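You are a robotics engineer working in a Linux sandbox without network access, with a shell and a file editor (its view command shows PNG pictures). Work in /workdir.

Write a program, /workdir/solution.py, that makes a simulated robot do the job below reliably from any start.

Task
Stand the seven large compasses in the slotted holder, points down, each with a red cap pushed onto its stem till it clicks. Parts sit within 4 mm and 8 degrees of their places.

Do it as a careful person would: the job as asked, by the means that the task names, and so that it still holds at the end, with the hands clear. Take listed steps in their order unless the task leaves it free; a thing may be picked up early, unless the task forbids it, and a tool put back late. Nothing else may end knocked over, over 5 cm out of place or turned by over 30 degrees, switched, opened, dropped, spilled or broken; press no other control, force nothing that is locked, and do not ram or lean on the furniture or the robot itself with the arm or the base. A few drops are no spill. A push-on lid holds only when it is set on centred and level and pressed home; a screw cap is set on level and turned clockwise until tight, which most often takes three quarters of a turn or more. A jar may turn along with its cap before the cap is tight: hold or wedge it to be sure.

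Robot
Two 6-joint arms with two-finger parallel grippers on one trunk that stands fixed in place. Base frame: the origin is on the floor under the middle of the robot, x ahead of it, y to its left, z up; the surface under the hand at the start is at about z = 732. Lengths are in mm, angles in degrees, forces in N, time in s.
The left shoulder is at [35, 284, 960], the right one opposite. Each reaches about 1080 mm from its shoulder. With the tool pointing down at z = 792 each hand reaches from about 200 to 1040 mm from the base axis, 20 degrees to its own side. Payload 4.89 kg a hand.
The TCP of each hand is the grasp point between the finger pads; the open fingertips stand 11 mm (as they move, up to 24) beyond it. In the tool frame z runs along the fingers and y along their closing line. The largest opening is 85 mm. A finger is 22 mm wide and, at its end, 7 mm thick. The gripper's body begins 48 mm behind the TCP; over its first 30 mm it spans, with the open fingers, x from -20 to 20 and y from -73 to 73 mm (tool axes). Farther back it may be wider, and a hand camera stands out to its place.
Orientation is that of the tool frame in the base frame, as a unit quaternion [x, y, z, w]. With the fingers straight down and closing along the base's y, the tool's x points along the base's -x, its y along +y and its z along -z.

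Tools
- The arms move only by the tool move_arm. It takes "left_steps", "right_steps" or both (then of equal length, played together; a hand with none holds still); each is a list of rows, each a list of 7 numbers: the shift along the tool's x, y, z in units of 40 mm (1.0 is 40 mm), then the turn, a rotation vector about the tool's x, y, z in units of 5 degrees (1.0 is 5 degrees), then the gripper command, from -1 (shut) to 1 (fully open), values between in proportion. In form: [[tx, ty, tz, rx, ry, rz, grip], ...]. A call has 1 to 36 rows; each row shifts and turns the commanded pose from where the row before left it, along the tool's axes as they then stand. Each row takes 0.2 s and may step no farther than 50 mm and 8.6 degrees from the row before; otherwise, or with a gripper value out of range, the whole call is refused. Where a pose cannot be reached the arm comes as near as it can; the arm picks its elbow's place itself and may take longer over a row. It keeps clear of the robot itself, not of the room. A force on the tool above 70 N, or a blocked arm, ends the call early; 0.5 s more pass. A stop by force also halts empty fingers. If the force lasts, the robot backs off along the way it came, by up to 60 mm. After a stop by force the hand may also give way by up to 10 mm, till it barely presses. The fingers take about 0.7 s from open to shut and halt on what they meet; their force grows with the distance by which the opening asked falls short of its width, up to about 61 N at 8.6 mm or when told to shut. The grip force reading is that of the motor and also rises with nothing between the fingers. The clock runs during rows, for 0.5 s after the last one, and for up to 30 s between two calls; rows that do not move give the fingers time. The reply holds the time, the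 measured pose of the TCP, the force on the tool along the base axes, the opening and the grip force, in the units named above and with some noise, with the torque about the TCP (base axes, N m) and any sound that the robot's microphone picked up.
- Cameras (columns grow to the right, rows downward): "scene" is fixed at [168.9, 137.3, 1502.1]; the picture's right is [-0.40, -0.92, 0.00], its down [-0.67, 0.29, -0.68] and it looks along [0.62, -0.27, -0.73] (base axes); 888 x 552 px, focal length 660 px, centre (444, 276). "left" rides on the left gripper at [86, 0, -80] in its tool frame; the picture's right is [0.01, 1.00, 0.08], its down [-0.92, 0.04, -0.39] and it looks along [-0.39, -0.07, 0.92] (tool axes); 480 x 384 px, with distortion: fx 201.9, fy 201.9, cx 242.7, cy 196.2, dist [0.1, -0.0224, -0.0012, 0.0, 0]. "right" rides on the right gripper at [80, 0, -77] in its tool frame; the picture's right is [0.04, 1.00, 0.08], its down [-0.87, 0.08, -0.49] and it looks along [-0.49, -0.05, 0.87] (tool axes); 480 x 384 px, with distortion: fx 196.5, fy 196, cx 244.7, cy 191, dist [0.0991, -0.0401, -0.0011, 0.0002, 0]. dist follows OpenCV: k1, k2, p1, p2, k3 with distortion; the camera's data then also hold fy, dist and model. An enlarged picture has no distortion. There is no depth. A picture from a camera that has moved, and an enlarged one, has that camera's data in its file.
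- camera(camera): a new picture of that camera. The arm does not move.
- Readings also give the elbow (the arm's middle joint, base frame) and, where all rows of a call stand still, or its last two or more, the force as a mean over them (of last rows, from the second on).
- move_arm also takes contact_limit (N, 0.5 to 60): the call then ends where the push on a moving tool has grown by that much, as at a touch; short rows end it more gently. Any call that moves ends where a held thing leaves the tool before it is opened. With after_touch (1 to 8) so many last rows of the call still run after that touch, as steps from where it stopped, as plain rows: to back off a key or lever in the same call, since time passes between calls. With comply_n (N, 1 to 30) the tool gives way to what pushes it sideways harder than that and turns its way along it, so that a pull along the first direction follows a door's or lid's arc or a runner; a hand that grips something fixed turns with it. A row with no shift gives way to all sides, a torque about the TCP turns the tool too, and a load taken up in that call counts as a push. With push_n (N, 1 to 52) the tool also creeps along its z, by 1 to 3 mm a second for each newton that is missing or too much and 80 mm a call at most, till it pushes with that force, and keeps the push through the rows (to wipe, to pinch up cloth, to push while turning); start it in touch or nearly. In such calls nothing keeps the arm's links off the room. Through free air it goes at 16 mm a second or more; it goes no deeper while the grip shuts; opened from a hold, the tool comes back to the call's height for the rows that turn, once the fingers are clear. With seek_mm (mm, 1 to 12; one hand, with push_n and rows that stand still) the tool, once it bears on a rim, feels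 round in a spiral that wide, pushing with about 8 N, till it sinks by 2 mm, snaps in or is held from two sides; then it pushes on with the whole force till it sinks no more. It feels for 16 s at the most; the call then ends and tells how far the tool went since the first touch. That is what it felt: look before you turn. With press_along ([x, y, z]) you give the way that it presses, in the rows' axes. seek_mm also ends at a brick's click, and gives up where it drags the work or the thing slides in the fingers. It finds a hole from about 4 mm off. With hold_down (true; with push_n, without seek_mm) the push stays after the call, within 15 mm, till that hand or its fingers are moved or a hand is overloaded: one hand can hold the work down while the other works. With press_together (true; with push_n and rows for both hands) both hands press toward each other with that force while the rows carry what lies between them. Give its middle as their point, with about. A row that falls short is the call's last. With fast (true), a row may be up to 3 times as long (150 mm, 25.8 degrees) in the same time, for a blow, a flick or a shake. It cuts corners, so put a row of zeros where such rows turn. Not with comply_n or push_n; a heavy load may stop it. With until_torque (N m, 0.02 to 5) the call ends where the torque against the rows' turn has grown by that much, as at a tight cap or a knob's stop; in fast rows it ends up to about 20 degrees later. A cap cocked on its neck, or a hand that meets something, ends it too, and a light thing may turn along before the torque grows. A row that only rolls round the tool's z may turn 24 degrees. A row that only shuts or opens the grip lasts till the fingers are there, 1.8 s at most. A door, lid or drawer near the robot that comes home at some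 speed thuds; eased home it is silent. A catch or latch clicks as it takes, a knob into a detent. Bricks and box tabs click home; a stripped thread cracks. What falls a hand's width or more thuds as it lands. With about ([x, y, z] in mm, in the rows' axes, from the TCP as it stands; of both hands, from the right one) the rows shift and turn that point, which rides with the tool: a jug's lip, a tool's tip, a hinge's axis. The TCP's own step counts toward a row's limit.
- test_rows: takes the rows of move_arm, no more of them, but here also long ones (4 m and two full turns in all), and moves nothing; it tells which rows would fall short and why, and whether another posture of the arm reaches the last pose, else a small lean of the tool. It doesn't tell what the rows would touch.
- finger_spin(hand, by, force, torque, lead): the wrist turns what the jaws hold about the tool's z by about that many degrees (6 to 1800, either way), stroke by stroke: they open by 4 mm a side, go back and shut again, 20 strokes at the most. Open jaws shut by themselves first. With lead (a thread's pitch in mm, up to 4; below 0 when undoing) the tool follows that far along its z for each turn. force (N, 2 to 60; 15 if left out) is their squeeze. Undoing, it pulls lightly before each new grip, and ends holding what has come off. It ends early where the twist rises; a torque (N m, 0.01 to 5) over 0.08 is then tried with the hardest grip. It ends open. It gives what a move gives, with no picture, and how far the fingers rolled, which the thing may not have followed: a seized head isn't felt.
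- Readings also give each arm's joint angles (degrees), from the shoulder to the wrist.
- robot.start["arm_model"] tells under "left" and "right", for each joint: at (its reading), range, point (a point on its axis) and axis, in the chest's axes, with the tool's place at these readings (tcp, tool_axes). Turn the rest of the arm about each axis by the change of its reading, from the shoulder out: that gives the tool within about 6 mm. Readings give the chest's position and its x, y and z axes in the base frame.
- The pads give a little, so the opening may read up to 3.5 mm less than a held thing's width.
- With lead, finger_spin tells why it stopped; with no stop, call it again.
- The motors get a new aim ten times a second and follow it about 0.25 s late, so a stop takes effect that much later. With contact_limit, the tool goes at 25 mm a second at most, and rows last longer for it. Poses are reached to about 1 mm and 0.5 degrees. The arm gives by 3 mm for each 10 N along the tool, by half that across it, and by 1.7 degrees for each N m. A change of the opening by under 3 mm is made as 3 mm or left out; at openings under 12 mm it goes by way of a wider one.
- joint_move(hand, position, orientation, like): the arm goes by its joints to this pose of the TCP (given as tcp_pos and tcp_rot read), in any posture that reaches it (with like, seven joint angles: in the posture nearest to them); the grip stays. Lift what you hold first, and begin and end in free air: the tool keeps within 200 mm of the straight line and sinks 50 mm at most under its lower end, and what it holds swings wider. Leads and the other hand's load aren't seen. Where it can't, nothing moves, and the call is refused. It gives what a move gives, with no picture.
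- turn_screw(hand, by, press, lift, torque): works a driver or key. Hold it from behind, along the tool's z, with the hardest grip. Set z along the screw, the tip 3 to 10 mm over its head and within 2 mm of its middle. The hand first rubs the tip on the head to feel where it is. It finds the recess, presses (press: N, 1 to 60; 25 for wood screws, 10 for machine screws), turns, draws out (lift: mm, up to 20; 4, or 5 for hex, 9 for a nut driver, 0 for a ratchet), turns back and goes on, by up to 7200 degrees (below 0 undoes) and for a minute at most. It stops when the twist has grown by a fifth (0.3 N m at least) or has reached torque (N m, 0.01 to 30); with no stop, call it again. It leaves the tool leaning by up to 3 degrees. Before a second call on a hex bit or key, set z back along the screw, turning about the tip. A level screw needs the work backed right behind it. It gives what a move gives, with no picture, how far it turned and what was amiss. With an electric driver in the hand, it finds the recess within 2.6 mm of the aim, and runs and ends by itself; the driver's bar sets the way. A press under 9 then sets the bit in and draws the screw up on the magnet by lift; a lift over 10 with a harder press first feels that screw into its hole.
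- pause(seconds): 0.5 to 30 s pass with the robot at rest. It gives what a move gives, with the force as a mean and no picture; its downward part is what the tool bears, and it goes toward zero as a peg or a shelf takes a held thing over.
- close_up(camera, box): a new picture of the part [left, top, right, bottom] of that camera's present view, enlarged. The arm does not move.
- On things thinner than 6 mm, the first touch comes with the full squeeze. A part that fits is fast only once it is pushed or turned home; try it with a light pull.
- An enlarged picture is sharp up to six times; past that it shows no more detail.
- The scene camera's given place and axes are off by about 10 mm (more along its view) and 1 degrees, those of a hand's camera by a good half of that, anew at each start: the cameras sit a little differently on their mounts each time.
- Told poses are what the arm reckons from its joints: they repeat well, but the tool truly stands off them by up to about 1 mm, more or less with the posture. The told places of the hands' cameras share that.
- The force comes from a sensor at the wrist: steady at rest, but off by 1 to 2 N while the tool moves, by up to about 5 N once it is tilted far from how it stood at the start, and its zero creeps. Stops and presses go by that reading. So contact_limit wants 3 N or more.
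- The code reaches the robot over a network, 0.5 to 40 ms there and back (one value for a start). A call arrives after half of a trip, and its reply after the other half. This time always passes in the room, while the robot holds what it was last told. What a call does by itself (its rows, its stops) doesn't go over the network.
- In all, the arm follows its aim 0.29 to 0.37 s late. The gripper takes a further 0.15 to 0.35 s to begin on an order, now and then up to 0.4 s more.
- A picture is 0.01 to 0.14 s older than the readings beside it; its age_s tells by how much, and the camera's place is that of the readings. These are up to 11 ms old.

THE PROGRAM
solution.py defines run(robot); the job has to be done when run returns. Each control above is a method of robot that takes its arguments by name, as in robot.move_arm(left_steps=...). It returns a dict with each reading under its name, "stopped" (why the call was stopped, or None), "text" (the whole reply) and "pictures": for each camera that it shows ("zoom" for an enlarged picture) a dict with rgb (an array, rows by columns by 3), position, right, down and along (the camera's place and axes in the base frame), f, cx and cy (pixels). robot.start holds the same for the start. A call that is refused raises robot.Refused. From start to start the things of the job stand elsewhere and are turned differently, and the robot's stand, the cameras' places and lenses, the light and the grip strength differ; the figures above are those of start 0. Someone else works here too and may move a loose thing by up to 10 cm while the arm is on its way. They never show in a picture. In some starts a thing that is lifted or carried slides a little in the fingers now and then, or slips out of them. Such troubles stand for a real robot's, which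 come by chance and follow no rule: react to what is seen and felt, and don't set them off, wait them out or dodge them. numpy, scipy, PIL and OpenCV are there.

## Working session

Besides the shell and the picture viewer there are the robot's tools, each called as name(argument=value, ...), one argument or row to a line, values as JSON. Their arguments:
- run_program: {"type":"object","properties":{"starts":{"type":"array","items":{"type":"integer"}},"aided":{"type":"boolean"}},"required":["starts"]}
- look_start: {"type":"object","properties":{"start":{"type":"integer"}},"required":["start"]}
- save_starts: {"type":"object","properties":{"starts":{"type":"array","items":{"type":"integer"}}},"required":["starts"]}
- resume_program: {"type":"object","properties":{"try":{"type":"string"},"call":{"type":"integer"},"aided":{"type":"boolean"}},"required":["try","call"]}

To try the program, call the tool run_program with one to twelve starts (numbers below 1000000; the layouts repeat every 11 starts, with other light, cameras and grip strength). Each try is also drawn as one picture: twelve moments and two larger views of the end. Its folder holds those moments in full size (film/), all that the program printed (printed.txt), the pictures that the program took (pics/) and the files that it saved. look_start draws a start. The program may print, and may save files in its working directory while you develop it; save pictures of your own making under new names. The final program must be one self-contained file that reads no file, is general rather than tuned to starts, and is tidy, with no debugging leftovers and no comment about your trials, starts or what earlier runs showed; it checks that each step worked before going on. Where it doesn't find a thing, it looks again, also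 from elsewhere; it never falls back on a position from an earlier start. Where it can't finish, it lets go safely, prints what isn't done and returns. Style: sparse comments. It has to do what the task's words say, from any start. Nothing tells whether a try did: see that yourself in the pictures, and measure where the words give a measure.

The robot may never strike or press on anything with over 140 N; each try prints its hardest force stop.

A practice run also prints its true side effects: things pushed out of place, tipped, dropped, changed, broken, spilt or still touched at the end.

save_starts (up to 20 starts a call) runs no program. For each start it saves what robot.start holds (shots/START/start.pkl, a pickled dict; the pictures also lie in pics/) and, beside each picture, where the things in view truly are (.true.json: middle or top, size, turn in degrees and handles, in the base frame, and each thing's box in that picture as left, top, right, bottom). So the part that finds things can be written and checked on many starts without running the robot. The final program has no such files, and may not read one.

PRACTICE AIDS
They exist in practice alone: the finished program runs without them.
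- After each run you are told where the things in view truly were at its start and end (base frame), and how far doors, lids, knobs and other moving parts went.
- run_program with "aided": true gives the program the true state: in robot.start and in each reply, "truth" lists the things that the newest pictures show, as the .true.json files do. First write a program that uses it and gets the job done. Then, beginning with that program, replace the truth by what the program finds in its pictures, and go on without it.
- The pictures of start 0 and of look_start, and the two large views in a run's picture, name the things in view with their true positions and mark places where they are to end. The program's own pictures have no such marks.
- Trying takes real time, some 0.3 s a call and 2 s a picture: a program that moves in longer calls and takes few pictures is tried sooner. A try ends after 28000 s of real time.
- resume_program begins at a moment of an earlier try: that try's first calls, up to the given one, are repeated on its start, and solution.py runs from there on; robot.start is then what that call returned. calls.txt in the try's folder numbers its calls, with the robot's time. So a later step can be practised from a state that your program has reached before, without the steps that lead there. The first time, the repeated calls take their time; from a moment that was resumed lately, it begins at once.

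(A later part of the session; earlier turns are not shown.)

View /workdir/runs/042_start52/film.png

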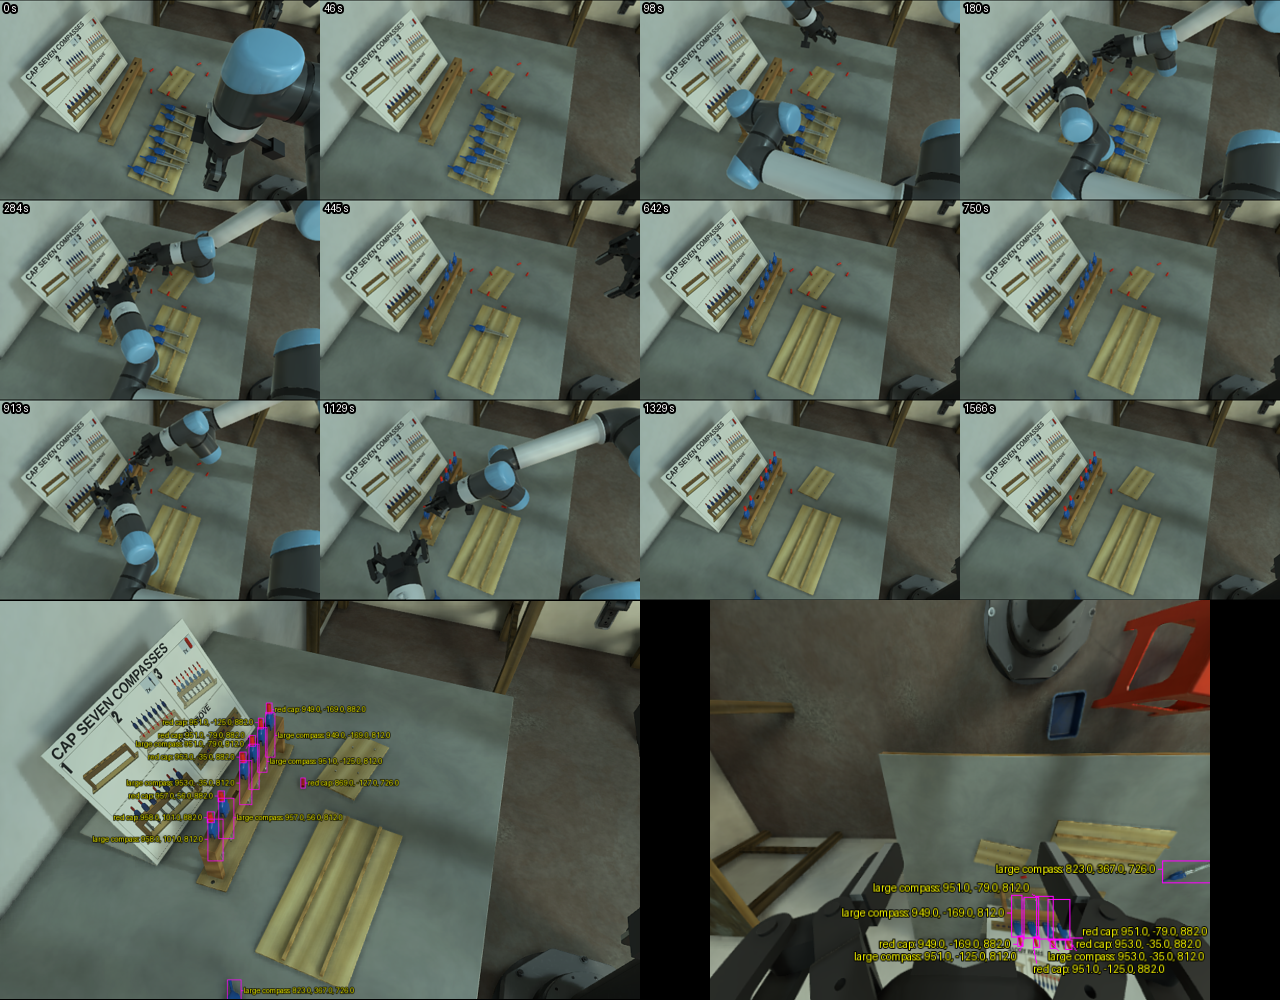

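```bash
cd /workdir && cat src/f_job.py
```

```text
# ---------------------------------------------------------------- the job

UNREADABLE = ValueError, IndexError, cv2.error  # what a picture that shows nothing usable can raise


class Setback(Exception):
    """A step did not work out; the job looks again and goes on from what it finds."""


class Job:
    def __init__(self, robot):
        self.robot = robot
        readings = dict(robot.start)
        self.arms = [Arm(robot, name, readings) for name in ("right", "left")]
        self.scene = Eye(robot, "scene")
        self.eyes = [self.scene] + [arm.eye for arm in self.arms]
        self.room = Room()
        self.planner, self.wary = (Planner(self.room, self.arms, margin) for margin in (0, 3))
        self.capped, self.clicked, self.askew, self.squared = np.zeros((4, COUNT), bool)
        self.things, self.overview, self.tried, self.trail = [], [], [], []

    # ---- moving

    def other(self, arm):
        return self.arms[arm is self.arms[0]]

    def checked(self, arm, reply):
        if arm.held and arm.width < 2.5:
            raise Setback("the thing left the fingers")
        if reply["stopped"]:
            raise Setback(reply["stopped"])
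        return reply

    def apart(self, arm, poses):
        """Whether the arm stays well clear of the other one at these poses."""
        avoid = self.other(arm).balls()
        return all(q is not None and ball_gap(arm.balls(q), avoid) > 42 for q in map(arm.chain.solve, poses))

    def reach(self, arm, goal, *then):
        """Go to the goal if the way and the poses that follow are clear; tells if it got there."""
        way = self.apart(arm, then) and self.room.route(arm, goal, self.other(arm).balls())
        if not way:
            return False
        self.trail.append((arm, arm.pose))
        self.checked(arm, arm.sweep(way, goal))
        off = untwist(inv(arm.pose) @ goal)
        return norm(off[:3]) < 6 and norm(off[3:]) < 3

    def travel(self, arm, goal, *then):
        """Go to the goal; the arms make way for each other, or go back as they came, if they have to."""
        moves = [(a, T) for a in (self.other(arm), arm) for T in a.parks] + self.trail[:-7:-1]
        while not self.reach(arm, goal, *then):
            made = next((move for move in moves if self.reach(*move)), None)
            if made is None:
                raise Setback("no clear way")
            moves = [move for move in moves if move is not made]

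    def correct(self, arm, goal):
        """Go straight to a pose near by."""
        if not self.planner.rate(arm, [goal], arm.span):
            raise Setback("the place can't be reached with this hold")
        self.checked(arm, arm.line(goal, 5, 2.5))

    def vantage(self, arm, places, target, sights=None):
        """Take the camera to the first of the places that it can reach and that has a clear sight; tells if it did."""
        avoid = self.other(arm).balls()
        sights = np.reshape(target if sights is None else sights, (-1, 3))
        for place in places:
            if norm(place - arm.chain.base) > 1150 or any(s(place, sights).any() for s in self.room.screens(sights[0])):
                continue
            for T, q in arm.aims(place, target)[:5]:
                if self.room.gap(arm, q, arm.span) > TRAVEL_GAP and ball_gap(arm.balls(q), avoid) > 50:
                    if self.reach(arm, T):
                        return True
        return False

    # ---- looking

    def screens(self, eye, target=np.zeros(3)):
        return [s for arm in self.arms for s in arm.screens(eye)] + self.room.screens(target)

    def wide(self, eye):
        view = eye.wide()
        view.screens = self.screens(view.eye)
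        return view

    def close_ups(self, points, margin, eyes=None, sights=None):
        """Enlarged pictures of the points from those cameras that now have a good part of the sights in view."""
        views = []
        sights = np.reshape(points if sights is None else sights, (-1, 3))
        for eye in eyes or self.eyes:
            preview = eye.preview()
            preview.screens = self.screens(preview.eye, sights[0])
            if np.mean(preview.sees(sights, 6) & ~preview.hidden(sights)) > 0.4 and preview.scale(sights[0]) > 0.25:
                views.append(eye.zoom(points, margin))
                views[-1].screens = preview.screens
        return views

    def tour(self, arm, stops):
        views = []
        for place, target, yaw in stops:
            z = unit(target - place)
            T = frame(place, z, np.cross(heading(yaw), z)) @ turn(EX, -12) @ inv(arm.eye.bracket)
            if self.reach(arm, T):
                views.append(self.wide(arm.eye))
        self.travel(arm, arm.home)
        return views + [self.wide(arm.eye)]

    def look_round(self, attempt=0):
        """Wide pictures from all cameras; each attempt takes them from other places."""
        random = np.random.default_rng(attempt)
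        views = []
        for arm in self.arms:
            side = np.array([1, np.sign(arm.chain.base[1]), 1])
            ground = self.room.table * UP
            views += self.tour(arm, [(side * place + ground + min(attempt, 1) * random.uniform(-60, 60, 3) * [1, 1, 0.3],
                                      side * [*target, 0] + ground, side[1] * yaw) for place, target, yaw in TOUR])
        return views + [self.wide(self.scene)]

    def get_bearings(self):
        """Set the cameras right and find the table, the holder and the leaflet, from more pictures each time it fails."""
        for arm in self.arms:
            self.checked(arm, arm.line(moved(arm.pose, max(0, arm.home[2, 3] - arm.pose[2, 3]) * UP)))
        self.travel(self.arms[1], self.arms[1].home)
        views = []
        for attempt in range(3):
            views += self.look_round(attempt)
            for eye in self.eyes:
                balance(eye, [v for v in views if v.camera is eye], TABLE_GUESS)
            table, tracks = calibrate(views, TABLE_GUESS)
            if table is None:
                continue
            score, holder = find_holder(views, table)
            log("cal", table, len(tracks), score, [untwist(e.mount) for e in self.eyes])
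            if score < 0.02:
                continue
            front = np.mean([t[0][2] for _, t in tracks], 0) - holder[:3, 3]
            holder = holder @ turn(UP, 180 * (front @ holder[:3, 1] < 0))
            leaflet = find_leaflet(views, holder)
            self.room.furnish(holder, leaflet)
            holder = self.measure_holder()
            if holder is not None:
                self.room.furnish(holder, leaflet)
                for view in views:
                    view.screens.append(self.room.scenery.hide)
                self.overview = views
                log("holder", holder[:3, 3], holder[:3, 0], holder[2, 3] - table)
                return
            self.clear_hands()
            self.room.forget()
        raise Setback("the holder was not found")

    def face(self, point, rise, distance):
        """Take the nearer hand's camera in front of that point of the holder; gives that camera."""
        arm = min(self.arms, key=lambda a: norm(point - a.chain.base))
        ways = [self.room.holder[:3, :3] @ heading(90 + a, rise) for a in (0, 30, -30, 60, -60)]
        self.vantage(arm, [point + way * distance for way in ways], point)
        return arm.eye

    def measure_holder(self):
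        holder = self.room.holder
        slots = apply(holder, np.outer(SLOT_X, EX) + UP)
        views = [v for half in (slots[:3], slots[-3:]) for v in self.close_ups(half, 16, [self.scene])]
        for half in (slots[:3], slots[-3:]):
            views += self.close_ups(half, 16, [self.face(half[1], 55, 230)])
        for view in views:
            view.screens.remove(self.room.scenery.hide)
        for reach in (5, 2):
            holder, shares = fit(SLOTS, holder, views, [5, 5, 5, 0.01, 0.01, 2], reach)
        log("holder fit", shares, [v.shift for v in views])
        return holder if np.sum(shares > 0.6) >= 2 else None

    def guesses(self, kind, middle, tilted=False):
        yaws = range(0, 360 if kind is COMPASSES or tilted else 180, 15 if tilted or kind is CAPS else 6)
        pitches = (-60, -30, -12, 12, 30, 60, 85) if kind is COMPASSES else (25, 55, 90)
        rolls = (0, 45, 90, 135) if kind is COMPASSES else (0,)
        return [lying(kind, middle, *angles) for angles in itertools.product(yaws, *((pitches, rolls) if tilted else ()))]

    def settle(self, kind, T, views, rise=4.0):
        """Fit a loose thing, tilting it only if that fits clearly better; gives its pose (or None) and how well it fits."""
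        fits = []
        for tilt in (0.5, 12):
            for view in views:
                view.shift = np.zeros(3)
            if kind is COMPASSES:
                found, shares = fit_compass(T, views, [4, 4, 4, tilt, 5, 2 * tilt])
            else:
                found, shares = fit(CAP, T, views, [4, max(rise, tilt / 3), 4, tilt, 15, 0.01])
            shares = shares[~np.isnan(shares)]
            log("  settle", kind.name, found[:3, 3], found[:3, 2], shares)
            fits.append((found, shares.mean() if len(shares) else 0, [view.shift for view in views]))
            if fits[0][1] > 0.9:
                break
        found, share, shifts = fits[-1] if fits[-1][1] > fits[0][1] + 0.08 else fits[0]
        for view, shift in zip(views, shifts):
            view.shift = shift
        return (found, share) if share > 0.55 else (None, 0)

    def loose(self, kind):
        return [t for t in self.things if t.kind is kind]

    def take_stock(self, kind, wanted):
        """Find that many loose things of that kind: patches on which the wide views agree, then close-ups of each."""
        self.things = [t for t in self.things if t.kind is not kind]
        for point in agreed_spots(self.overview, kind.tone, self.room) if wanted else ():
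            known = self.loose(kind)
            if len(known) < wanted and all(norm(t.middle - point) > (20 if kind is COMPASSES else 8) for t in known):
                self.identify(kind, point, 14 if kind is COMPASSES else 8)
        log("stock", kind.name, [t.middle.round() for t in self.loose(kind)])

    def identify(self, kind, point, radius):
        """Note the thing that lies within that radius of the point, if close-ups show one."""
        thing = None
        margin = radius + (60 if kind is COMPASSES else 17)
        sights = point + 4 * UP
        views = self.close_ups(point, margin, sights=sights)
        for arm in sorted(self.arms, key=lambda a: norm(point - a.chain.base)) * 2:
            if len(views) >= 2 and max(angle(views[0].eye - point, v.eye - point) for v in views) > 20:
                break
            places = [point + heading(a, e) * 260 for e in (65, 45) for a in range(0, 360, 45)]
            places = [p for p in places if all(angle(p - point, v.eye - point) > 25 for v in views)]
            if self.vantage(arm, sorted(places, key=lambda p: norm(p - arm.pose[:3, 3])), point, sights):
                views += self.close_ups(point, margin, [arm.eye], sights)
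        taken = [t.pose for t in self.loose(kind)]
        best = 0
        for tilted in (False, True) if views else ():
            T, scores = locate(kind.shape, self.guesses(kind, point, tilted), views, radius, [15, 15, 8], taken)
            T, share = self.settle(kind, T, views) if scores.max() > 0.55 else (None, 0)
            if share > best + 0.05:
                thing, best = Thing(kind, T, views), share
            if best > 0.75:
                break
        if thing and all(norm(t.middle - thing.middle) > 7 for t in self.loose(kind)):
            self.things.append(thing)

    def refresh(self, thing):
        """Look at the thing again with all cameras; a Setback if it is no longer about where it was."""
        kind = thing.kind
        sights = np.array([thing.ends[0], thing.middle]) + 5 * UP
        views = self.close_ups([thing.ends[0], 2 * thing.middle - thing.ends[0]], 18, sights=sights)
        taken = [t.pose for t in self.loose(kind) if t is not thing]
        T, scores = locate(kind.shape, [thing.pose], views, 5, [5, 5, 0.3], taken) if views else (None, np.zeros(1))
        views = [view for view, score in zip(views, scores) if score > 0.5]
        T = self.settle(kind, T, views, 0.4)[0] if scores.max() > 0.55 else None
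        if T is None:
            raise Setback(f"the {kind.name} is no longer where it was")
        thing.pose, thing.views = T, views

    def inspect(self, slot):
        """Note whether a compass stands in the slot, whether it is square with it, and whether it wears a cap."""
        seat = self.room.seat(slot)
        views = self.close_ups(apply(seat, np.outer([-55, -35, -10, 10], UP)), 12)
        if not views:
            return
        head, scores = locate(HEAD[2:], [seat], views, 6, [4, 4, 4])
        level, _ = fit(HEAD[2:], head, views, [3, 3, 3, 3, 0.01, 0.01])
        spin = rivet_spin(level, views)
        head, shares = fit(HEAD[2:], level @ turn(UP, spin or 0), views, [3, 3, 3, 3, 3, 0.01])
        self.room.filled[slot] = np.any((scores > 0.55) & (shares > 0.45))
        turned = abs(spin or 0) > 4.5 if self.squared[slot] else spin is None or abs(spin) > 1.5
        self.askew[slot] = self.room.filled[slot] and (turned or angle(head[:3, 2], UP) > 6.5)
        log("  inspect", slot, [v.camera.name[0] for v in views], scores, shares, untwist(inv(seat) @ head), "true", true_yaw(self, slot))
        T, scores = locate(CAP, [head @ pose(p=[0, 0, CAPS.rest + z]) for z in range(0, 19, 3)], views, 2, [1, 1, 1])
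        T, shares = fit(CAP, T, views, [1, 1, 3, 2, 2, 0.01])
        self.capped[slot] = self.room.filled[slot] and np.any((scores > 0.55) & (shares > 0.45))
        self.clicked[slot] &= self.capped[slot] and T[2, 3] - head[2, 3] < CAPS.rest + 2.5
        log("    cap", scores, shares, untwist(inv(head) @ T), self.room.filled[slot], self.capped[slot], self.clicked[slot])
        keep(views, [(HEAD[2:], head), (CAP, T)])

    def inspect_holder(self):
        for slot in range(COUNT):
            self.face(self.room.seat(slot)[:3, 3], 25, 280)
            self.inspect(slot)

    # ---- handling

    def relief(self, thing):
        return Relief(thing, [t for t in self.things if t is not thing], self.room.table)

    def grasps(self, thing, styles):
        """Grasps of those styles, the best first; those like one that was tried on it in vain cost more."""
        grasps = self.wary.grasps(thing, self.relief(thing), styles)
        for place, tool in self.tried:
            for grasp in grasps if norm(place - thing.middle) < 6 else ():
                grasp.cost += 3 + 8 * np.exp(-(norm(untwist(inv(tool) @ grasp.tool)[3:]) / 18) ** 2)
        return sorted(grasps, key=lambda g: g.cost)

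    def take(self, thing, grasp, lift=14.0):
        """Pick the thing up; False if, seen from close by, it wants another grasp."""
        arm, kind = grasp.arm, thing.kind
< truncated lines 293-497 >
...--- caps

    def read_mouth(self, cap):
        """Turn the cap's pose so that its mouth is toward -z, if its last pictures tell which end is open."""
        for view in cap.views:
            T, (share,) = fit(CAP, cap.pose, [view], [1, 1, 1, 1, 1, 0.01], 1.5)
            end, facing, hole = mouth_evidence(T, view)
            if share > 0.7 and (hole > 0.25 and facing > 0.3 or hole < 0.06 and facing > 0.55):
                cap.mouth -= end * (2 if hole > 0.25 else -1)
        if cap.mouth < 0:
            cap.pose, cap.mouth = cap.pose @ turn(EX, 180), -cap.mouth
        return cap.mouth > 0

    def find_mouth(self, cap):
        """Look into the cap's ends from ever other places till it is clear which of them is open; tells if it is."""
        tried = []
        for arm in sorted(self.arms, key=lambda a: norm(cap.middle - a.chain.base)) * 2:
            if cap.mouth or self.read_mouth(cap):
                return True
            ways = [heading(a, e) for a in range(0, 360, 15) for e in (35, 45, 55, 75)]
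            ways = [w for w in ways if abs(w @ cap.pose[:3, 2]) > 0.5 and all(angle(w, t) > 25 for t in tried)]
            places = [cap.middle + w * d for w in ways for d in (200, 270, 340)]
            eye = arm.eye.preview().eye
            places.sort(key=lambda p: norm(p - eye) + norm(p - cap.middle)
                        - 2500 * min(0.75, abs(unit(p - cap.middle) @ cap.pose[:3, 2])))
            if self.vantage(arm, places, cap.middle, cap.ends + 2 * UP):
                tried.append(arm.eye.preview().eye - cap.middle)
                self.refresh(cap)
        return self.read_mouth(cap)

    def sight_cap(self, arm, slot):
        """Correct the hold of the cap over its stem, from cameras that are each first set on that stem."""
        arm.held.pose, stem = gripped(arm.held.pose), self.room.seat(slot)
        T = arm.pose @ arm.held.pose
        sights = [*apply(stem, np.outer([-14, -3], UP)), mouth(T)]
        views = self.close_ups([apply(stem, -34 * UP), apply(T, 5 * UP)], 10, sights=sights)
        views = [view for view in views if anchor(HEAD, stem, view, 7)]
        if views:
            stem, _ = fit(HEAD, stem, views, [0.01, 0.01, 0.01, 1, 1, 4], 1.5)
            stem, shares = fit(HEAD[:2], stem, views, [0.01] * 6, 0.7)
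            log("  stem", [v.camera.name[0] for v in views], shares, untwist(inv(self.room.seat(slot)) @ stem)[3:], [v.shift for v in views])
            views = [v for v, share in zip(views, shares) if share > 0.5]
        for view in views:
            view.slack = 0.02

        def refine(T):
            T, shares = fit(CAP, T, views, [2, 3, 3, 6, 0.01, 0.01])
            for own in (v for v in views if v.camera is arm.eye):
                T = T @ pose(p=rim_offset(T, own) * EX)
                T, shares = fit(CAP, T, views, [0.01, 3, 3, 6, 0.01, 0.01], 1.5)
            return T, shares

        arm.held.pose = inv(arm.pose) @ self.find_held(arm, views, refine)
        keep(views, [(HEAD, stem), (CAP, arm.pose @ arm.held.pose)])

    def hook(self, arm, slot, aside):
        """Hang the tilted cap on the stem, draw the stem to the end of its play, right the cap; tells if it went on."""
        top, R = self.room.seat(slot)[:3, 3], upright(arm.pose @ arm.held.pose)[:3, :3]
        hold = arm.held.pose
        from_mouth = pose(p=CAP_LENGTH / 2 * UP) @ inv(hold)

        def at(out, z=-2, tilt=HOOK_TILT):
            across = np.cross(UP, way)
            return pose(turn(across, tilt)[:3, :3] @ R, top + out * way + aside * across + z * UP) @ from_mouth

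        for way in np.array([-EY, EX, -EX, EY]) @ self.room.holder[:3, :3].T:
            poses = [at(2), at(4 - HOOK_REACH), at(0, -4, 0)]
            rating = self.apart(arm, poses) and self.planner.rate(arm, poses, arm.span)
            if rating and not np.delete(rating[1] & self.room.filled, slot).any():
                break
        else:
            raise Setback("no room to tilt the cap")
        self.checked(arm, arm.line(at(2, 2), 4, 4))
        free, out, play = arm.force, -6.5, abs(way @ self.room.holder[:3, :3]) @ STEM_PLAY
        arm.exit = [at(0, 10, 0)]
        self.checked(arm, arm.steer([arm.pose, at(2), at(out)]))
        while out > -HOOK_REACH and (arm.force - free) @ way < HOOK_FORCE and (top - mouth(arm.pose @ hold)) @ way < play:
            self.checked(arm, arm.steer([at(out), at(out - 1.5)]))
            out -= 1.5
        log("  drag", way @ self.room.holder[:3, :3], aside, out, (mouth(arm.pose @ hold) - top) @ self.room.holder[:3, :3], arm.force - free)
        self.checked(arm, arm.steer([at(out), at(out + 3, -3, 5), at(0, -4, 0)]))
        log("  hook", (mouth(arm.pose @ hold) - top) @ self.room.holder[:3, :3], arm.force - free)
        return self.press(arm, slot, hold, free)

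    def press(self, arm, slot, hold, free):
        """Push the cap down till it clicks, then ease off; tells if it is on the stem.

        Only the last few millimetres take force, so a cap that goes on resisting higher up has missed the stem.
        """
        top, stuck = self.room.seat(slot)[2, 3], 0
        for _ in range(30):
            height, force = mouth(arm.pose @ hold)[2] - top, (arm.force - free)[2]
            on = self.capped[slot] or self.clicked[slot] or height < -12
            stuck += force > 7 and not on
            self.clicked[slot] |= self.capped[slot] and force > PRESS_FORCE
            if self.clicked[slot] or force > PRESS_FORCE or height < -23 or stuck > 2 * (height < -2.5):
                break
            step = np.clip((PRESS_FORCE + 5 - force) / 7, 1, 3 if on or force < 7 else 2)
            reply = self.checked(arm, arm.nudge(-step * UP))
            self.clicked[slot] = "snap" in reply["text"]
            log("   press", height, arm.force - free, arm.width)
        while (arm.force - free)[2] > 4:
            self.checked(arm, arm.nudge(max(1, (arm.force - free)[2] / 5) * UP))
        return on

    def cap_on(self, arm, slot):
        """Push the held cap onto the stem in that slot."""
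        self.bring(arm, CAPS, arm.held.pose, slot)
        hover = self.room.seat(slot)[:3, 3] + CAPS.hover * UP
        asides, holds = itertools.cycle((0, 0.9, -0.9, 0, 1.8, -1.8)), []
        for _ in range(12):
            self.sight_cap(arm, slot)
            T = arm.pose @ arm.held.pose
            log("  off", T[:3, 3] - hover, angle(T[:3, 2], UP))
            if holds and norm((mouth(arm.held.pose) - mouth(holds[0]))[::2]) > 3.5:
                raise Setback("the cap has shifted in the fingers")
            if norm(T[:3, 3] - hover) < 3 and angle(T[:3, 2], UP) < 4:
                holds.append(arm.held.pose)
                if self.hook(arm, slot, next(asides)):
                    self.capped[slot] = True
                    self.release(arm)
                    return self.inspect(slot)
                self.withdraw(arm)
            else:
                self.correct(arm, pose(upright(T)[:3, :3], hover) @ inv(arm.held.pose))
        raise Setback("the cap does not go onto its stem")

    def press_home(self, slot):
        """Press a cap that has not clicked from above, with the shut fingers."""
        ways = [(seating[0] + (90 - lean) / 20, arm, hold) for lean in (90, 65, 45) for hold in [under_fingers(lean)]
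                for arm in self.arms for seating in self.planner.seatings(arm, CAPS, hold, slot)[:1]]
        if not ways:
            raise Setback("a cap can't be reached to press it home")
        _, arm, hold = min(ways, key=lambda way: way[0])
        arm.jaws(0)
        self.bring(arm, CAPS, hold, slot)
        arm.exit = [arm.pose]
        self.press(arm, slot, hold, arm.force)
        self.withdraw(arm)
        self.inspect(slot)

    def square_up(self, slot):
        """Turn a compass square with its slot by pinching the flat faces of its head, if a hand reaches there."""
        ways = []
        for arm, yaw, lean, roll in itertools.product(self.arms, (0, 180), range(-24, 25, 8), range(0, 17, 4)):
            head = self.room.seat(slot) @ pose(p=-42 * UP) @ turn(EX, -roll) @ turn(UP, yaw) @ turn(EY, 180 + lean)
            tool, above = (head @ pose(p=(out - fingertip(12)) * UP) for out in (5, -60))
            opening = round(28 + 1.5 * roll)
            rating = self.planner.rate(arm, [tool, above], opening)
            if rating and not np.delete(rating[1], slot).any():
                ways.append((rating[0] + abs(lean) / 10 + roll / 3, arm, opening, tool, above))
        self.squared[slot] = True
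        if not ways:
            return
        _, arm, opening, tool, above = min(ways, key=lambda way: way[0])
        arm.jaws(opening)
        self.travel(arm, above, tool)
        arm.exit = [above]
        self.checked(arm, arm.line(tool, 3, contact_limit=4))
        arm.jaws(9)
        log("square", slot, arm.name, opening, tool[:3, 2], arm.width, arm.force)
        arm.jaws(opening)
        self.withdraw(arm)

    # ---- the whole

    def wanting(self, kind):
        """The slots that are ready for a thing of that kind."""
        return np.flatnonzero(~self.room.filled if kind is COMPASSES else self.room.filled & ~self.capped)

    def steps(self, thing):
        """The ways to fit the thing; if there is no straight one, those by way of a better place on the table."""
        kind, slots = thing.kind, self.wanting(thing.kind)
        grasps = self.grasps(thing, kind.fitting) if kind is COMPASSES or self.find_mouth(thing) else []
        handy = [slot for slot in slots if kind is CAPS or self.wary.handy(slot)]
        return self.wary.fittings(thing, [g for g in grasps[:24] if g.cost < 20], slots) or [
            Step(thing, grasp, slot, grasp.cost + 10, indices(grasp.crowded), False)
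            for grasp in self.grasps(thing, kind.moving + kind.fitting)[:40] for slot in handy]

    def pass_on(self, slots):
        """Move a standing compass, which can be taken from any side, on to one of the slots; tells if there was a way."""
        filled = self.room.filled
        for source in filter(self.wary.handy, np.flatnonzero(filled & ~self.capped) if slots else ()):
            compass, filled[source] = Thing(COMPASSES, self.room.seat(source)), False
            grasps = [g for g in self.grasps(compass, COMPASSES.fitting)
                      if self.wary.seatings(g.arm, COMPASSES, inv(g.tool) @ compass.pose, source)]
            step, filled[source] = first_step(self.wary.fittings(compass, grasps, slots)), True
            if step:
                log("PASS", source, step.slot, step.grasp.arm.name, step.grasp.style, step.cost)
                step.grasp.arm.jaws(step.grasp.opening)
                self.travel(step.grasp.arm, step.grasp.ready, moved(step.grasp.tool, COMPASSES.hover * UP))
                filled[source] = False
                if not self.take(compass, step.grasp, COMPASSES.hover):
                    raise Setback("no room for the fingers")
                self.stand(step.grasp.arm, step.slot)
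                return True
        return False

    def fit_one(self, kind):
        """Bring a thing of that kind to its place, or nearer to it; tells if there was a way to try."""
        steps = [step for thing in self.loose(kind) for step in self.steps(thing)]
        unserved = set(self.wanting(kind)) - {step.slot for step in steps}
        if kind is COMPASSES and self.pass_on([slot for slot in unserved if not self.wary.handy(slot)]):
            return True
        step = first_step(steps)
        if step is None:
            return False
        arm = step.grasp.arm
        log("PLAN" if step.direct else "MOVE", step.thing.middle, arm.name, step.grasp.style, step.grasp.cost, step.cost, "slot", step.slot)
        if self.take(step.thing, step.grasp):
            if step.direct:
                slots = [s for s in (step.slot, *self.wanting(kind)) if self.planner.seatings(arm, kind, arm.held.pose, s)]
                (self.stand if kind is COMPASSES else self.cap_on)(arm, slots[0] if slots else step.slot)
                self.tried.pop()
            else:
                self.put_down(arm)
        return True

    def progress(self):
        return self.room.filled.sum() + self.capped.sum() + self.clicked.sum()

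    def work(self, idle):
        """Go on step by step till all caps are on or several steps in a row have brought nothing.

        The caps wait for the last compass, unless that has been sought in vain for some rounds.
        """
        filled, history = self.room.filled, []
        self.take_stock(COMPASSES, np.sum(~filled))
        self.take_stock(CAPS, np.sum(~self.capped))
        while not self.clicked.all() and history.count(self.progress()) < 4:
            history.append(self.progress())
            self.room.litter = LITTER_HEIGHT - 10 * filled.all()
            if np.any(self.capped & ~self.clicked):
                self.press_home(np.argmax(self.capped & ~self.clicked))
            elif not (self.fit_one(COMPASSES) or (filled.all() or idle > 2) and self.fit_one(CAPS)):
                raise Setback("no part is found that can be taken")

    def clear_hands(self):
        for arm in self.arms:
            if arm.held and arm.width < 2.5:
                arm.held = None
            self.withdraw(arm)
        for arm in sorted(self.arms, key=lambda a: a.held is not None):
            if arm.held:
                self.put_down(arm)
            self.travel(arm, arm.home)
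            arm.jaws(OPEN)

    def run(self):
        best, idle, trouble = 0, 0, "the last steps brought no progress"
        while True:
            try:
                first = not self.overview
                if first:
                    self.get_bearings()
                else:
                    self.clear_hands()
                    self.inspect_holder()
                    self.clear_hands()
                if np.all(self.clicked & ~self.askew) or idle > PATIENCE:
                    break
                if self.clicked.all():
                    for slot in np.flatnonzero(self.askew):
                        self.square_up(slot)
                else:
                    self.overview = self.overview if first else self.look_round(idle)
                    self.work(idle)
            except (Setback, self.robot.Refused, *UNREADABLE) as setback:
                trouble = setback
                log("SETBACK", setback, [f.name for f in traceback.extract_tb(setback.__traceback__)])
                if idle > PATIENCE + 2:
                    break
            best, idle = max(best, self.progress()), 0 if self.progress() > best else idle + 1
        if np.all(self.clicked & ~self.askew):
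            print("Done: seven compasses stand in the holder, each with its cap clicked on.")
        else:
            print(f"Not done: {np.sum(~self.room.filled)} slots are empty, {np.sum(~self.clicked)} caps are not clicked on "
                  f"and {np.sum(self.askew)} compasses are not squared up ({trouble}).")


def run(robot):
    Job(robot).run()
```

```bash
cd /workdir && sed -n 288,500p src/f_job.py
```

```text
        return sorted(grasps, key=lambda g: g.cost)

    def take(self, thing, grasp, lift=14.0):
        """Pick the thing up; False if, seen from close by, it wants another grasp."""
        arm, kind = grasp.arm, thing.kind
        self.tried.append((thing.middle, grasp.tool))
        arm.jaws(grasp.opening)
        self.travel(arm, grasp.ready, grasp.tool)
        self.refresh(thing)
        again = self.planner.grasps(thing, self.relief(thing), [grasp.style], [arm])
        if not again or norm(untwist(inv(grasp.tool) @ again[0].tool)[3:]) > 20:
            return False
        grasp = again[0]
        if grasp.opening != arm.opening:
            arm.jaws(grasp.opening)
        offset = -next((v.shift for v in thing.views if v.camera is arm.eye), np.zeros(3))
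        sight = unit(thing.middle - arm.eye.preview().eye)
        offset -= sight * (sight @ offset)
        tool = moved(grasp.tool, offset)
        above = moved(tool, -(grasp.depth + 9) * grasp.inward)
        arm.exit = [grasp.ready]
        self.checked(arm, arm.line(above, 10))
        arm.exit = [above, grasp.ready]
        feel = 3.0 if kind is CAPS and grasp.depth < 6 else 0.0
        near, free = moved(tool, -4 * grasp.inward), arm.force
        way = straight(above, near, 2, 2) + straight(near, moved(tool, feel * grasp.inward), 0.7, 2)
        reply = arm.follow(way, contact_limit=TOUCH)
        depth = grasp.depth + (arm.pose[:3, 3] - tool[:3, 3]) @ grasp.inward
        log("take", kind.name, arm.name, grasp.style, grasp.opening, "depth", grasp.depth, depth, bool(reply["stopped"]), arm.force, offset)
        if depth < grasp.depth - 5:
            raise Setback("the fingers met something")
        if reply["stopped"] and (arm.force - free)[2] > 1.5:
            arm.nudge(UP)
        arm.jaws(0)
        hold = inv(moved(arm.pose, -offset)) @ thing.pose
        hold[1, 3] = 0
        low, high = (6, 24) if kind is CAPS and grasp.style[2] is not None else (kind.width - 2.2, kind.width + 1.6)
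        log("  width", arm.width, arm.force)
        if not low < arm.width < high:
            arm.jaws(grasp.opening)
            raise Setback(f"the fingers missed the {kind.name}")
        arm.held = Held(kind, hold, arm.pose)
        self.things = [t for t in self.things if t is not thing]
        lifted = moved(arm.pose, lift * UP)
        arm.exit = [lifted, moved(lifted, -30 * tool[:3, 2])]
        self.withdraw(arm)
        if kind is COMPASSES:
            self.glance(arm)
        return True

    def withdraw(self, arm):
        """Back out of a tight place by the way that was noted for it."""
        way, arm.exit = [arm.pose] + arm.exit, []
        if len(way) > 1:
            self.checked(arm, arm.follow(through(way, 6, 4)))

    def release(self, arm):
        arm.held = None
        arm.jaws(arm.span + 12)
        arm.exit = [moved(arm.pose, -22 * arm.pose[:3, 2] + 12 * UP)]
        self.withdraw(arm)

    def find_held(self, arm, views, refine, witnesses=1):
        """The held thing's pose; if the views don't show it as it was held, it is sought as it may have slid."""
        kind = arm.held.kind
        for swings, radius in (((0,), 6), (sorted(range(-70, 71, 5), key=abs), 12)) if views else ():
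            guesses = [arm.pose @ swung(arm.held.pose, a) for a in swings]
            T, _ = locate(kind.shape, guesses, views, radius, [radius / 2] * 3, doubts=np.abs(swings) / 1000)
            T, shares = refine(T)
            log("  held", [v.camera.name[0] for v in views], shares, untwist(inv(arm.pose @ arm.held.pose) @ T))
            if np.sum(shares > 0.6) >= min(witnesses, len(views)):
                return T
            keep(views, [(kind.solid, T)])
        raise Setback(f"the {kind.name} in the fingers does not show clearly")

    def glance(self, arm):
        """See whether a compass has swung in the fingers."""
        side = np.sign(arm.held.pose[0, 2])
        points = apply(arm.pose, [(0, 0, 20), (-60 * side, 0, 30), (0, 0, 85)])
        eyes = [eye for eye in self.eyes if (eye is arm.eye) == (side < 0)]
        views = self.close_ups(points, 16, eyes, apply(arm.pose @ arm.held.pose, -35 * UP))
        if views:
            hold = inv(arm.pose) @ self.find_held(arm, views, lambda T: fit(HEAD, T, views, [2, 2, 4, 6, 4, 8]))
            if angle(hold[:3, 2], arm.held.pose[:3, 2]) > 9:
                arm.held.pose = hold

    def put_down(self, arm):
        """Lay what the hand holds on a bare part of the table, where it can be taken well; else where it came from."""
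        held = arm.held
        spots = bare_spots(self.overview, self.room, self.things)
        tools = itertools.chain(itertools.islice(self.wary.layings(arm, spots, self.wanting(held.kind)), 12), [held.source])
        self.reach(self.other(arm), self.other(arm).home)
        tool = next((T for T in tools if self.reach(arm, moved(T, 42 * UP))), None)
        if tool is None:
            raise Setback(f"no place to lay the {held.kind.name}")
        arm.exit = [arm.pose]
        near = moved(tool, 5 * UP)
        arm.follow(straight(arm.pose, near, 3, 2) + straight(near, moved(tool, -2 * UP), 0.7, 2), contact_limit=TOUCH)
        point = Thing(held.kind, arm.pose @ held.pose).middle
        log("put down", point, arm.pose[2, 3] - tool[2, 3], tool is held.source)
        self.release(arm)
        self.identify(held.kind, point, 25)

    def posts(self, arm, sights):
        """Tool poses, each with its camera's place and the arm's spheres, from which the sights can be watched."""
        target = sights.mean(0)
        found = [(arm.pose, arm.eye.preview().eye, arm.balls())] if arm.eye.preview().sees(sights, 30).all() else []
        bearings = *range(0, 60, 8), *range(60, 121, 15), *range(124, 181, 8)
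        for a, e, distance in itertools.product(bearings, (0, 12, 28), (240, 330, 440)):
            place = target + self.room.holder[:3, :3] @ heading(a, e) * distance
            for T, q in arm.aims(place, target)[:5] if norm(place - arm.chain.base) < 1150 else ():
                if arm.eye.preview(T).sees(sights, 30).all() and self.room.gap(arm, q, arm.span) > TRAVEL_GAP:
                    found.append((T, place, arm.balls(q)))
                    break
        return found

    def bring(self, arm, kind, hold, slot):
        """Carry the thing to just over its place, with the free hand's camera watching from the side.

        Gives the thing's pose when it is home.
        """
        watcher, top = self.other(arm), self.room.seat(slot)[:3, 3]
        sights = top + np.outer((-HEAD_LENGTH + 1, -20, 50, 75) if kind is COMPASSES else (-24, -2, 11, 13), UP)
        others = self.room.standing(top).hide
        if watcher.opening < OPEN:
            watcher.jaws(OPEN)
        posts = [post for post in self.posts(watcher, sights)
                 if kind is COMPASSES or not others(post[1], 2 * sights - post[1]).any()]
        plans = []
        for cost, _, home in self.planner.seatings(arm, kind, hold, slot):
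            tool = home @ inv(hold)
            near = moved(tool, (kind.hover - kind.rest) * UP)
            poses = [tool, near] + [self.planner.tilted(home) @ inv(hold)] * (kind is CAPS)
            swept = np.vstack([arm.balls(q) for q in map(arm.chain.solve, poses) if q is not None])
            screens = arm.screens(np.zeros(3), near, round(kind.width)) + [others]
            front = top + 3 * unit(flat(tool[:3, 2])) + np.outer(range(12, 31, 2), UP)
            lines = [unit(top - arm.eye.preview(near).eye) * (2 if kind is CAPS else 0.3)]
            scene = self.scene.preview().eye
            if not any(s(scene, sights).any() for s in screens):
                lines.append(0.5 * unit(top - scene))
            plans.append((cost + min(uncertainty(lines), 50), home, None))
            for T, place, balls in posts:
                if not any(s(place, sights).any() for s in screens) and ball_gap(balls, swept) > 50:
                    line = unit(top - place) * 250 * norm(flat(top - place)) / norm(top - place) ** 2
                    covered = np.mean(np.any([s(place, front) for s in screens], 0))
                    moves = norm(T[:3, 3] - watcher.pose[:3, 3]) > 1
                    plans.append((cost + uncertainty([*lines, line]) + 3 * covered + moves, home, T))
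        if not plans:
            raise Setback("the place can't be reached with this hold")
        plans.sort(key=lambda plan: plan[0])
        home = plans[0][1]
        self.travel(arm, moved(home, (kind.hover - kind.rest) * UP) @ inv(hold), home @ inv(hold))
        for cost, _, T in [plan for plan in plans if plan[1] is home][:8]:
            if T is None or norm(T[:3, 3] - watcher.pose[:3, 3]) < 1 or self.reach(watcher, T):
                break
        log("bring", cost, plans[0][0], len(posts), len(plans), watcher.eye.preview().eye - top, arm.pose[:3, 2])
        return home

    # ---- compasses

    def sight_compass(self, arm, slot):
        """Correct the hold of the compass over its slot, from all cameras, each checked against the slots it sees."""
        mouth = apply(self.room.holder, [SLOT_X[slot], 0, 1])
        line = apply(arm.pose @ arm.held.pose, np.outer([-20, -50, -90, -140], UP))
        views = self.close_ups([*line, mouth], 14, [e for e in self.eyes if e is not arm.eye])
        for view in views:
            if fit(SLOTS, self.room.holder, [view], [0.01] * 6)[1][0] > 0.5:
                view.slack = 0.05
            else:
                view.shift = np.zeros(3)
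        views += self.close_ups(line, 14, [arm.eye], line[:2])

        def refine(T):
            for _ in range(2):
                T, shares = fit_compass(T, views, [3, 3, 3, 5, 5, 0.1])
                T = T @ turn(UP, rivet_spin(T, views[-1:]) or 0)
            return T, shares

        arm.held.pose = inv(arm.pose) @ self.find_held(arm, views, refine, 2)

    def stand(self, arm, slot):
        """Put the held compass into the slot."""
        home = self.bring(arm, COMPASSES, arm.held.pose, slot)
        entry = COMPASS_LENGTH - HEAD_LENGTH

        def at(height):
            return moved(home, height * UP) @ inv(arm.held.pose)

        for attempt in range(8):
            self.sight_compass(arm, slot)
            off = inv(moved(home, COMPASSES.hover * UP)) @ arm.pose @ arm.held.pose
            log("  off", apply(off, -145 * UP)[:2], untwist(off))
            if max(norm(apply(off, -145 * UP)[:2]), norm(untwist(off)[3:] * [1, 1, 0.6])) < 1.5 + 0.2 * attempt:
                arm.exit = [at(COMPASSES.hover)]
                self.checked(arm, arm.line(at(entry + 3), 5, 2))
                for poses in (straight(at(entry + 3), at(entry - 25), 1.2, 2),
                              straight(at(entry - 25), at(5), 4, 2) + straight(at(5), at(-2), 0.8, 2)):
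                    if arm.follow(poses, contact_limit=TOUCH + 0.2 * attempt)["stopped"]:
                        break
                height = arm.pose[2, 3] - at(0)[2, 3]
                log("  down", height, arm.force)
                if height < 3.5 or arm.width < 2.5:
                    self.room.filled[slot] = True
                    self.release(arm)
                    return self.inspect(slot)
            self.correct(arm, at(COMPASSES.hover))
            arm.exit = []
        raise Setback("the compass does not go into its slot")

    # ---- caps

    def read_mouth(self, cap):
        """Turn the cap's pose so that its mouth is toward -z, if its last pictures tell which end is open."""
```

```bash
cd /workdir && grep -n "def agreed_spots" -A48 src/*.py | cut -d- -f3- | head -90; grep -n "^TOUR" -A4 src/*.py; grep -n "^PATIENCE" src/*.py; cat dev/bare.py
```

```text
src/b_view.py:278:def agreed_spots(views, tone, room):
    """Points just over the table at which most of the views that see them show that tone, the likeliest first."""
    heights, radius, step = ((5, 11, 19), 11, 3) if tone == "red" else ((7, 19, 32, 48), 22, 5)
    masks = [v.mask(tone, room.table) for v in views]
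    grid = np.array([level_grid(room.table + z, step) for z in heights])
    shape, grid = grid.shape[:-1], grid.reshape(-1, *grid.shape[2:])
    votes = np.array([sample(m, v.project(grid)) * v.sees(grid) for v, m in zip(views, masks)]).reshape(len(views), -1)
    grid = grid.reshape(-1, 3)
    likely = np.flatnonzero(votes.sum(0) > 1.3)
    shown = np.array([v.sees(grid[likely]) & ~v.hidden(grid[likely]) for v in views])
    agreement = np.zeros(len(grid))
    count = (votes[:, likely] * shown).sum(0)
    agreement[likely] = (count > 1.3) * count / (shown.sum(0) + 0.5)
    agreement = ndimage.gaussian_filter(agreement.reshape(shape), (0, 0.25 * radius / step, 0.25 * radius / step)).ravel()
    spots = []
    for i in likely[np.argsort(-agreement[likely])]:
        if agreement[i] > 0.42 and all(norm(flat(grid[i] - s)) > radius for s in spots):
            spots.append(grid[i])
    return spots[:20]


def bare_spots(views, room, things):
    """Points of the table, and how far the bare table reaches round each: up to where most views show an edge or wood."""
    step = 5
    grid = level_grid(room.table, step)
    points, votes = grid.reshape(-1, 3), 0
    for view in views:
        wood, light = (sample(view.tones[k], view.project(grid)) for k in ("wood", "light"))
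        bare = (ndimage.gaussian_gradient_magnitude(light, 1) < 0.025) & (wood < 0.06)
        votes = votes + (view.sees(points) & ~view.hidden(points)) * np.where(bare, 1, -1).ravel()
    free = (votes > 0) & (apply(inv(room.holder), points)[:, 1] > 30)
    for thing in things:
        free &= cdist(flat(points), flat(np.linspace(*thing.ends, 9))).min(1) > 14
    clear = ndimage.distance_transform_edt(np.pad(free.reshape(grid.shape[:2]), 1))[1:-1, 1:-1] * step
    labels, _ = ndimage.label(clear > 10)
    near = labels[(labels > 0) & (norm(grid - room.holder[:3, 3]) < 450)]
    return np.dstack([grid, clear * (labels == np.bincount(near, minlength=1).argmax())])
src/a_base.py:28:TOUR = (((500, 200, 460), (680, 100), 0), ((750, 150, 450), (850, 50), 0), ((820, 300, 430), (750, 50), -100),
src/a_base.py-29-        ((380, 20, 430), (750, 100), 20))
src/a_base.py-30-STEM_PLAY = np.array([12.0, 8.2, 0.0])  # how far a stem sways along its slot and across it
src/a_base.py-31-HOOK_TILT, HOOK_FORCE, HOOK_REACH = 14.0, 9.0, 15.0
src/a_base.py-32-TOUCH, PRESS_FORCE = 3.5, 60.0
src/a_base.py:33:PATIENCE = 4
# rebuilds cameras and holder from the pictures of a try that kept no log
exec(open('/workdir/dev/lib.py').read())
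_OFF[0]=2
class Bare:
    class Refused(Exception): pass
    def __init__(s,run):
        run='/workdir/runs/'+run
        L=[l.split() for l in open(run+'/calls.txt')]
        s.kind={int(l[0]):l[-1] for l in L if l and l[0].isdigit()}
        calls=[n for n,k in s.kind.items() if k in('camera','close_up')]
        fs=sorted([f for f in glob.glob(run+'/pics/*.png') if '/000_' not in f],key=lambda f:int(os.path.basename(f).split('_')[0]))
        s.files=dict(zip(calls,fs)); s.cams={k:Camera(k) for k in('scene','left','right')}
        wide=[n for n in calls if s.kind[n]=='camera'][:11]
        views=[View(s.cams[k],loadpic(s.files[n])) for n,k in zip(wide,['right']*5+['left']*5+['scene'])]
        for c in s.cams.values(): balance(c,[v for v in views if v.camera is c],TABLE_GUESS)
        table,tracks=calibrate(views,TABLE_GUESS); _,H=find_holder(views,table)
        front=np.mean([t[0][2] for _,t in tracks],0)-H[:3,3]; H=H@turn(UP,180*(front@H[:3,1]<0))
        vs=[s.view(n) for n in [n for n in calls if s.kind[n]=='close_up'][:4]]
        for reach in (5,2): H,sh=fit(SLOTS,H,vs,[5,5,5,.01,.01,2],reach)
        s.room=Room(); s.room.holder=H; s.shares=sh
    def view(s,n,cam='right'):
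        p=loadpic(s.files[n]); return View(s.cams['scene' if p['rgb'].shape[1]>500 else cam],p)
```

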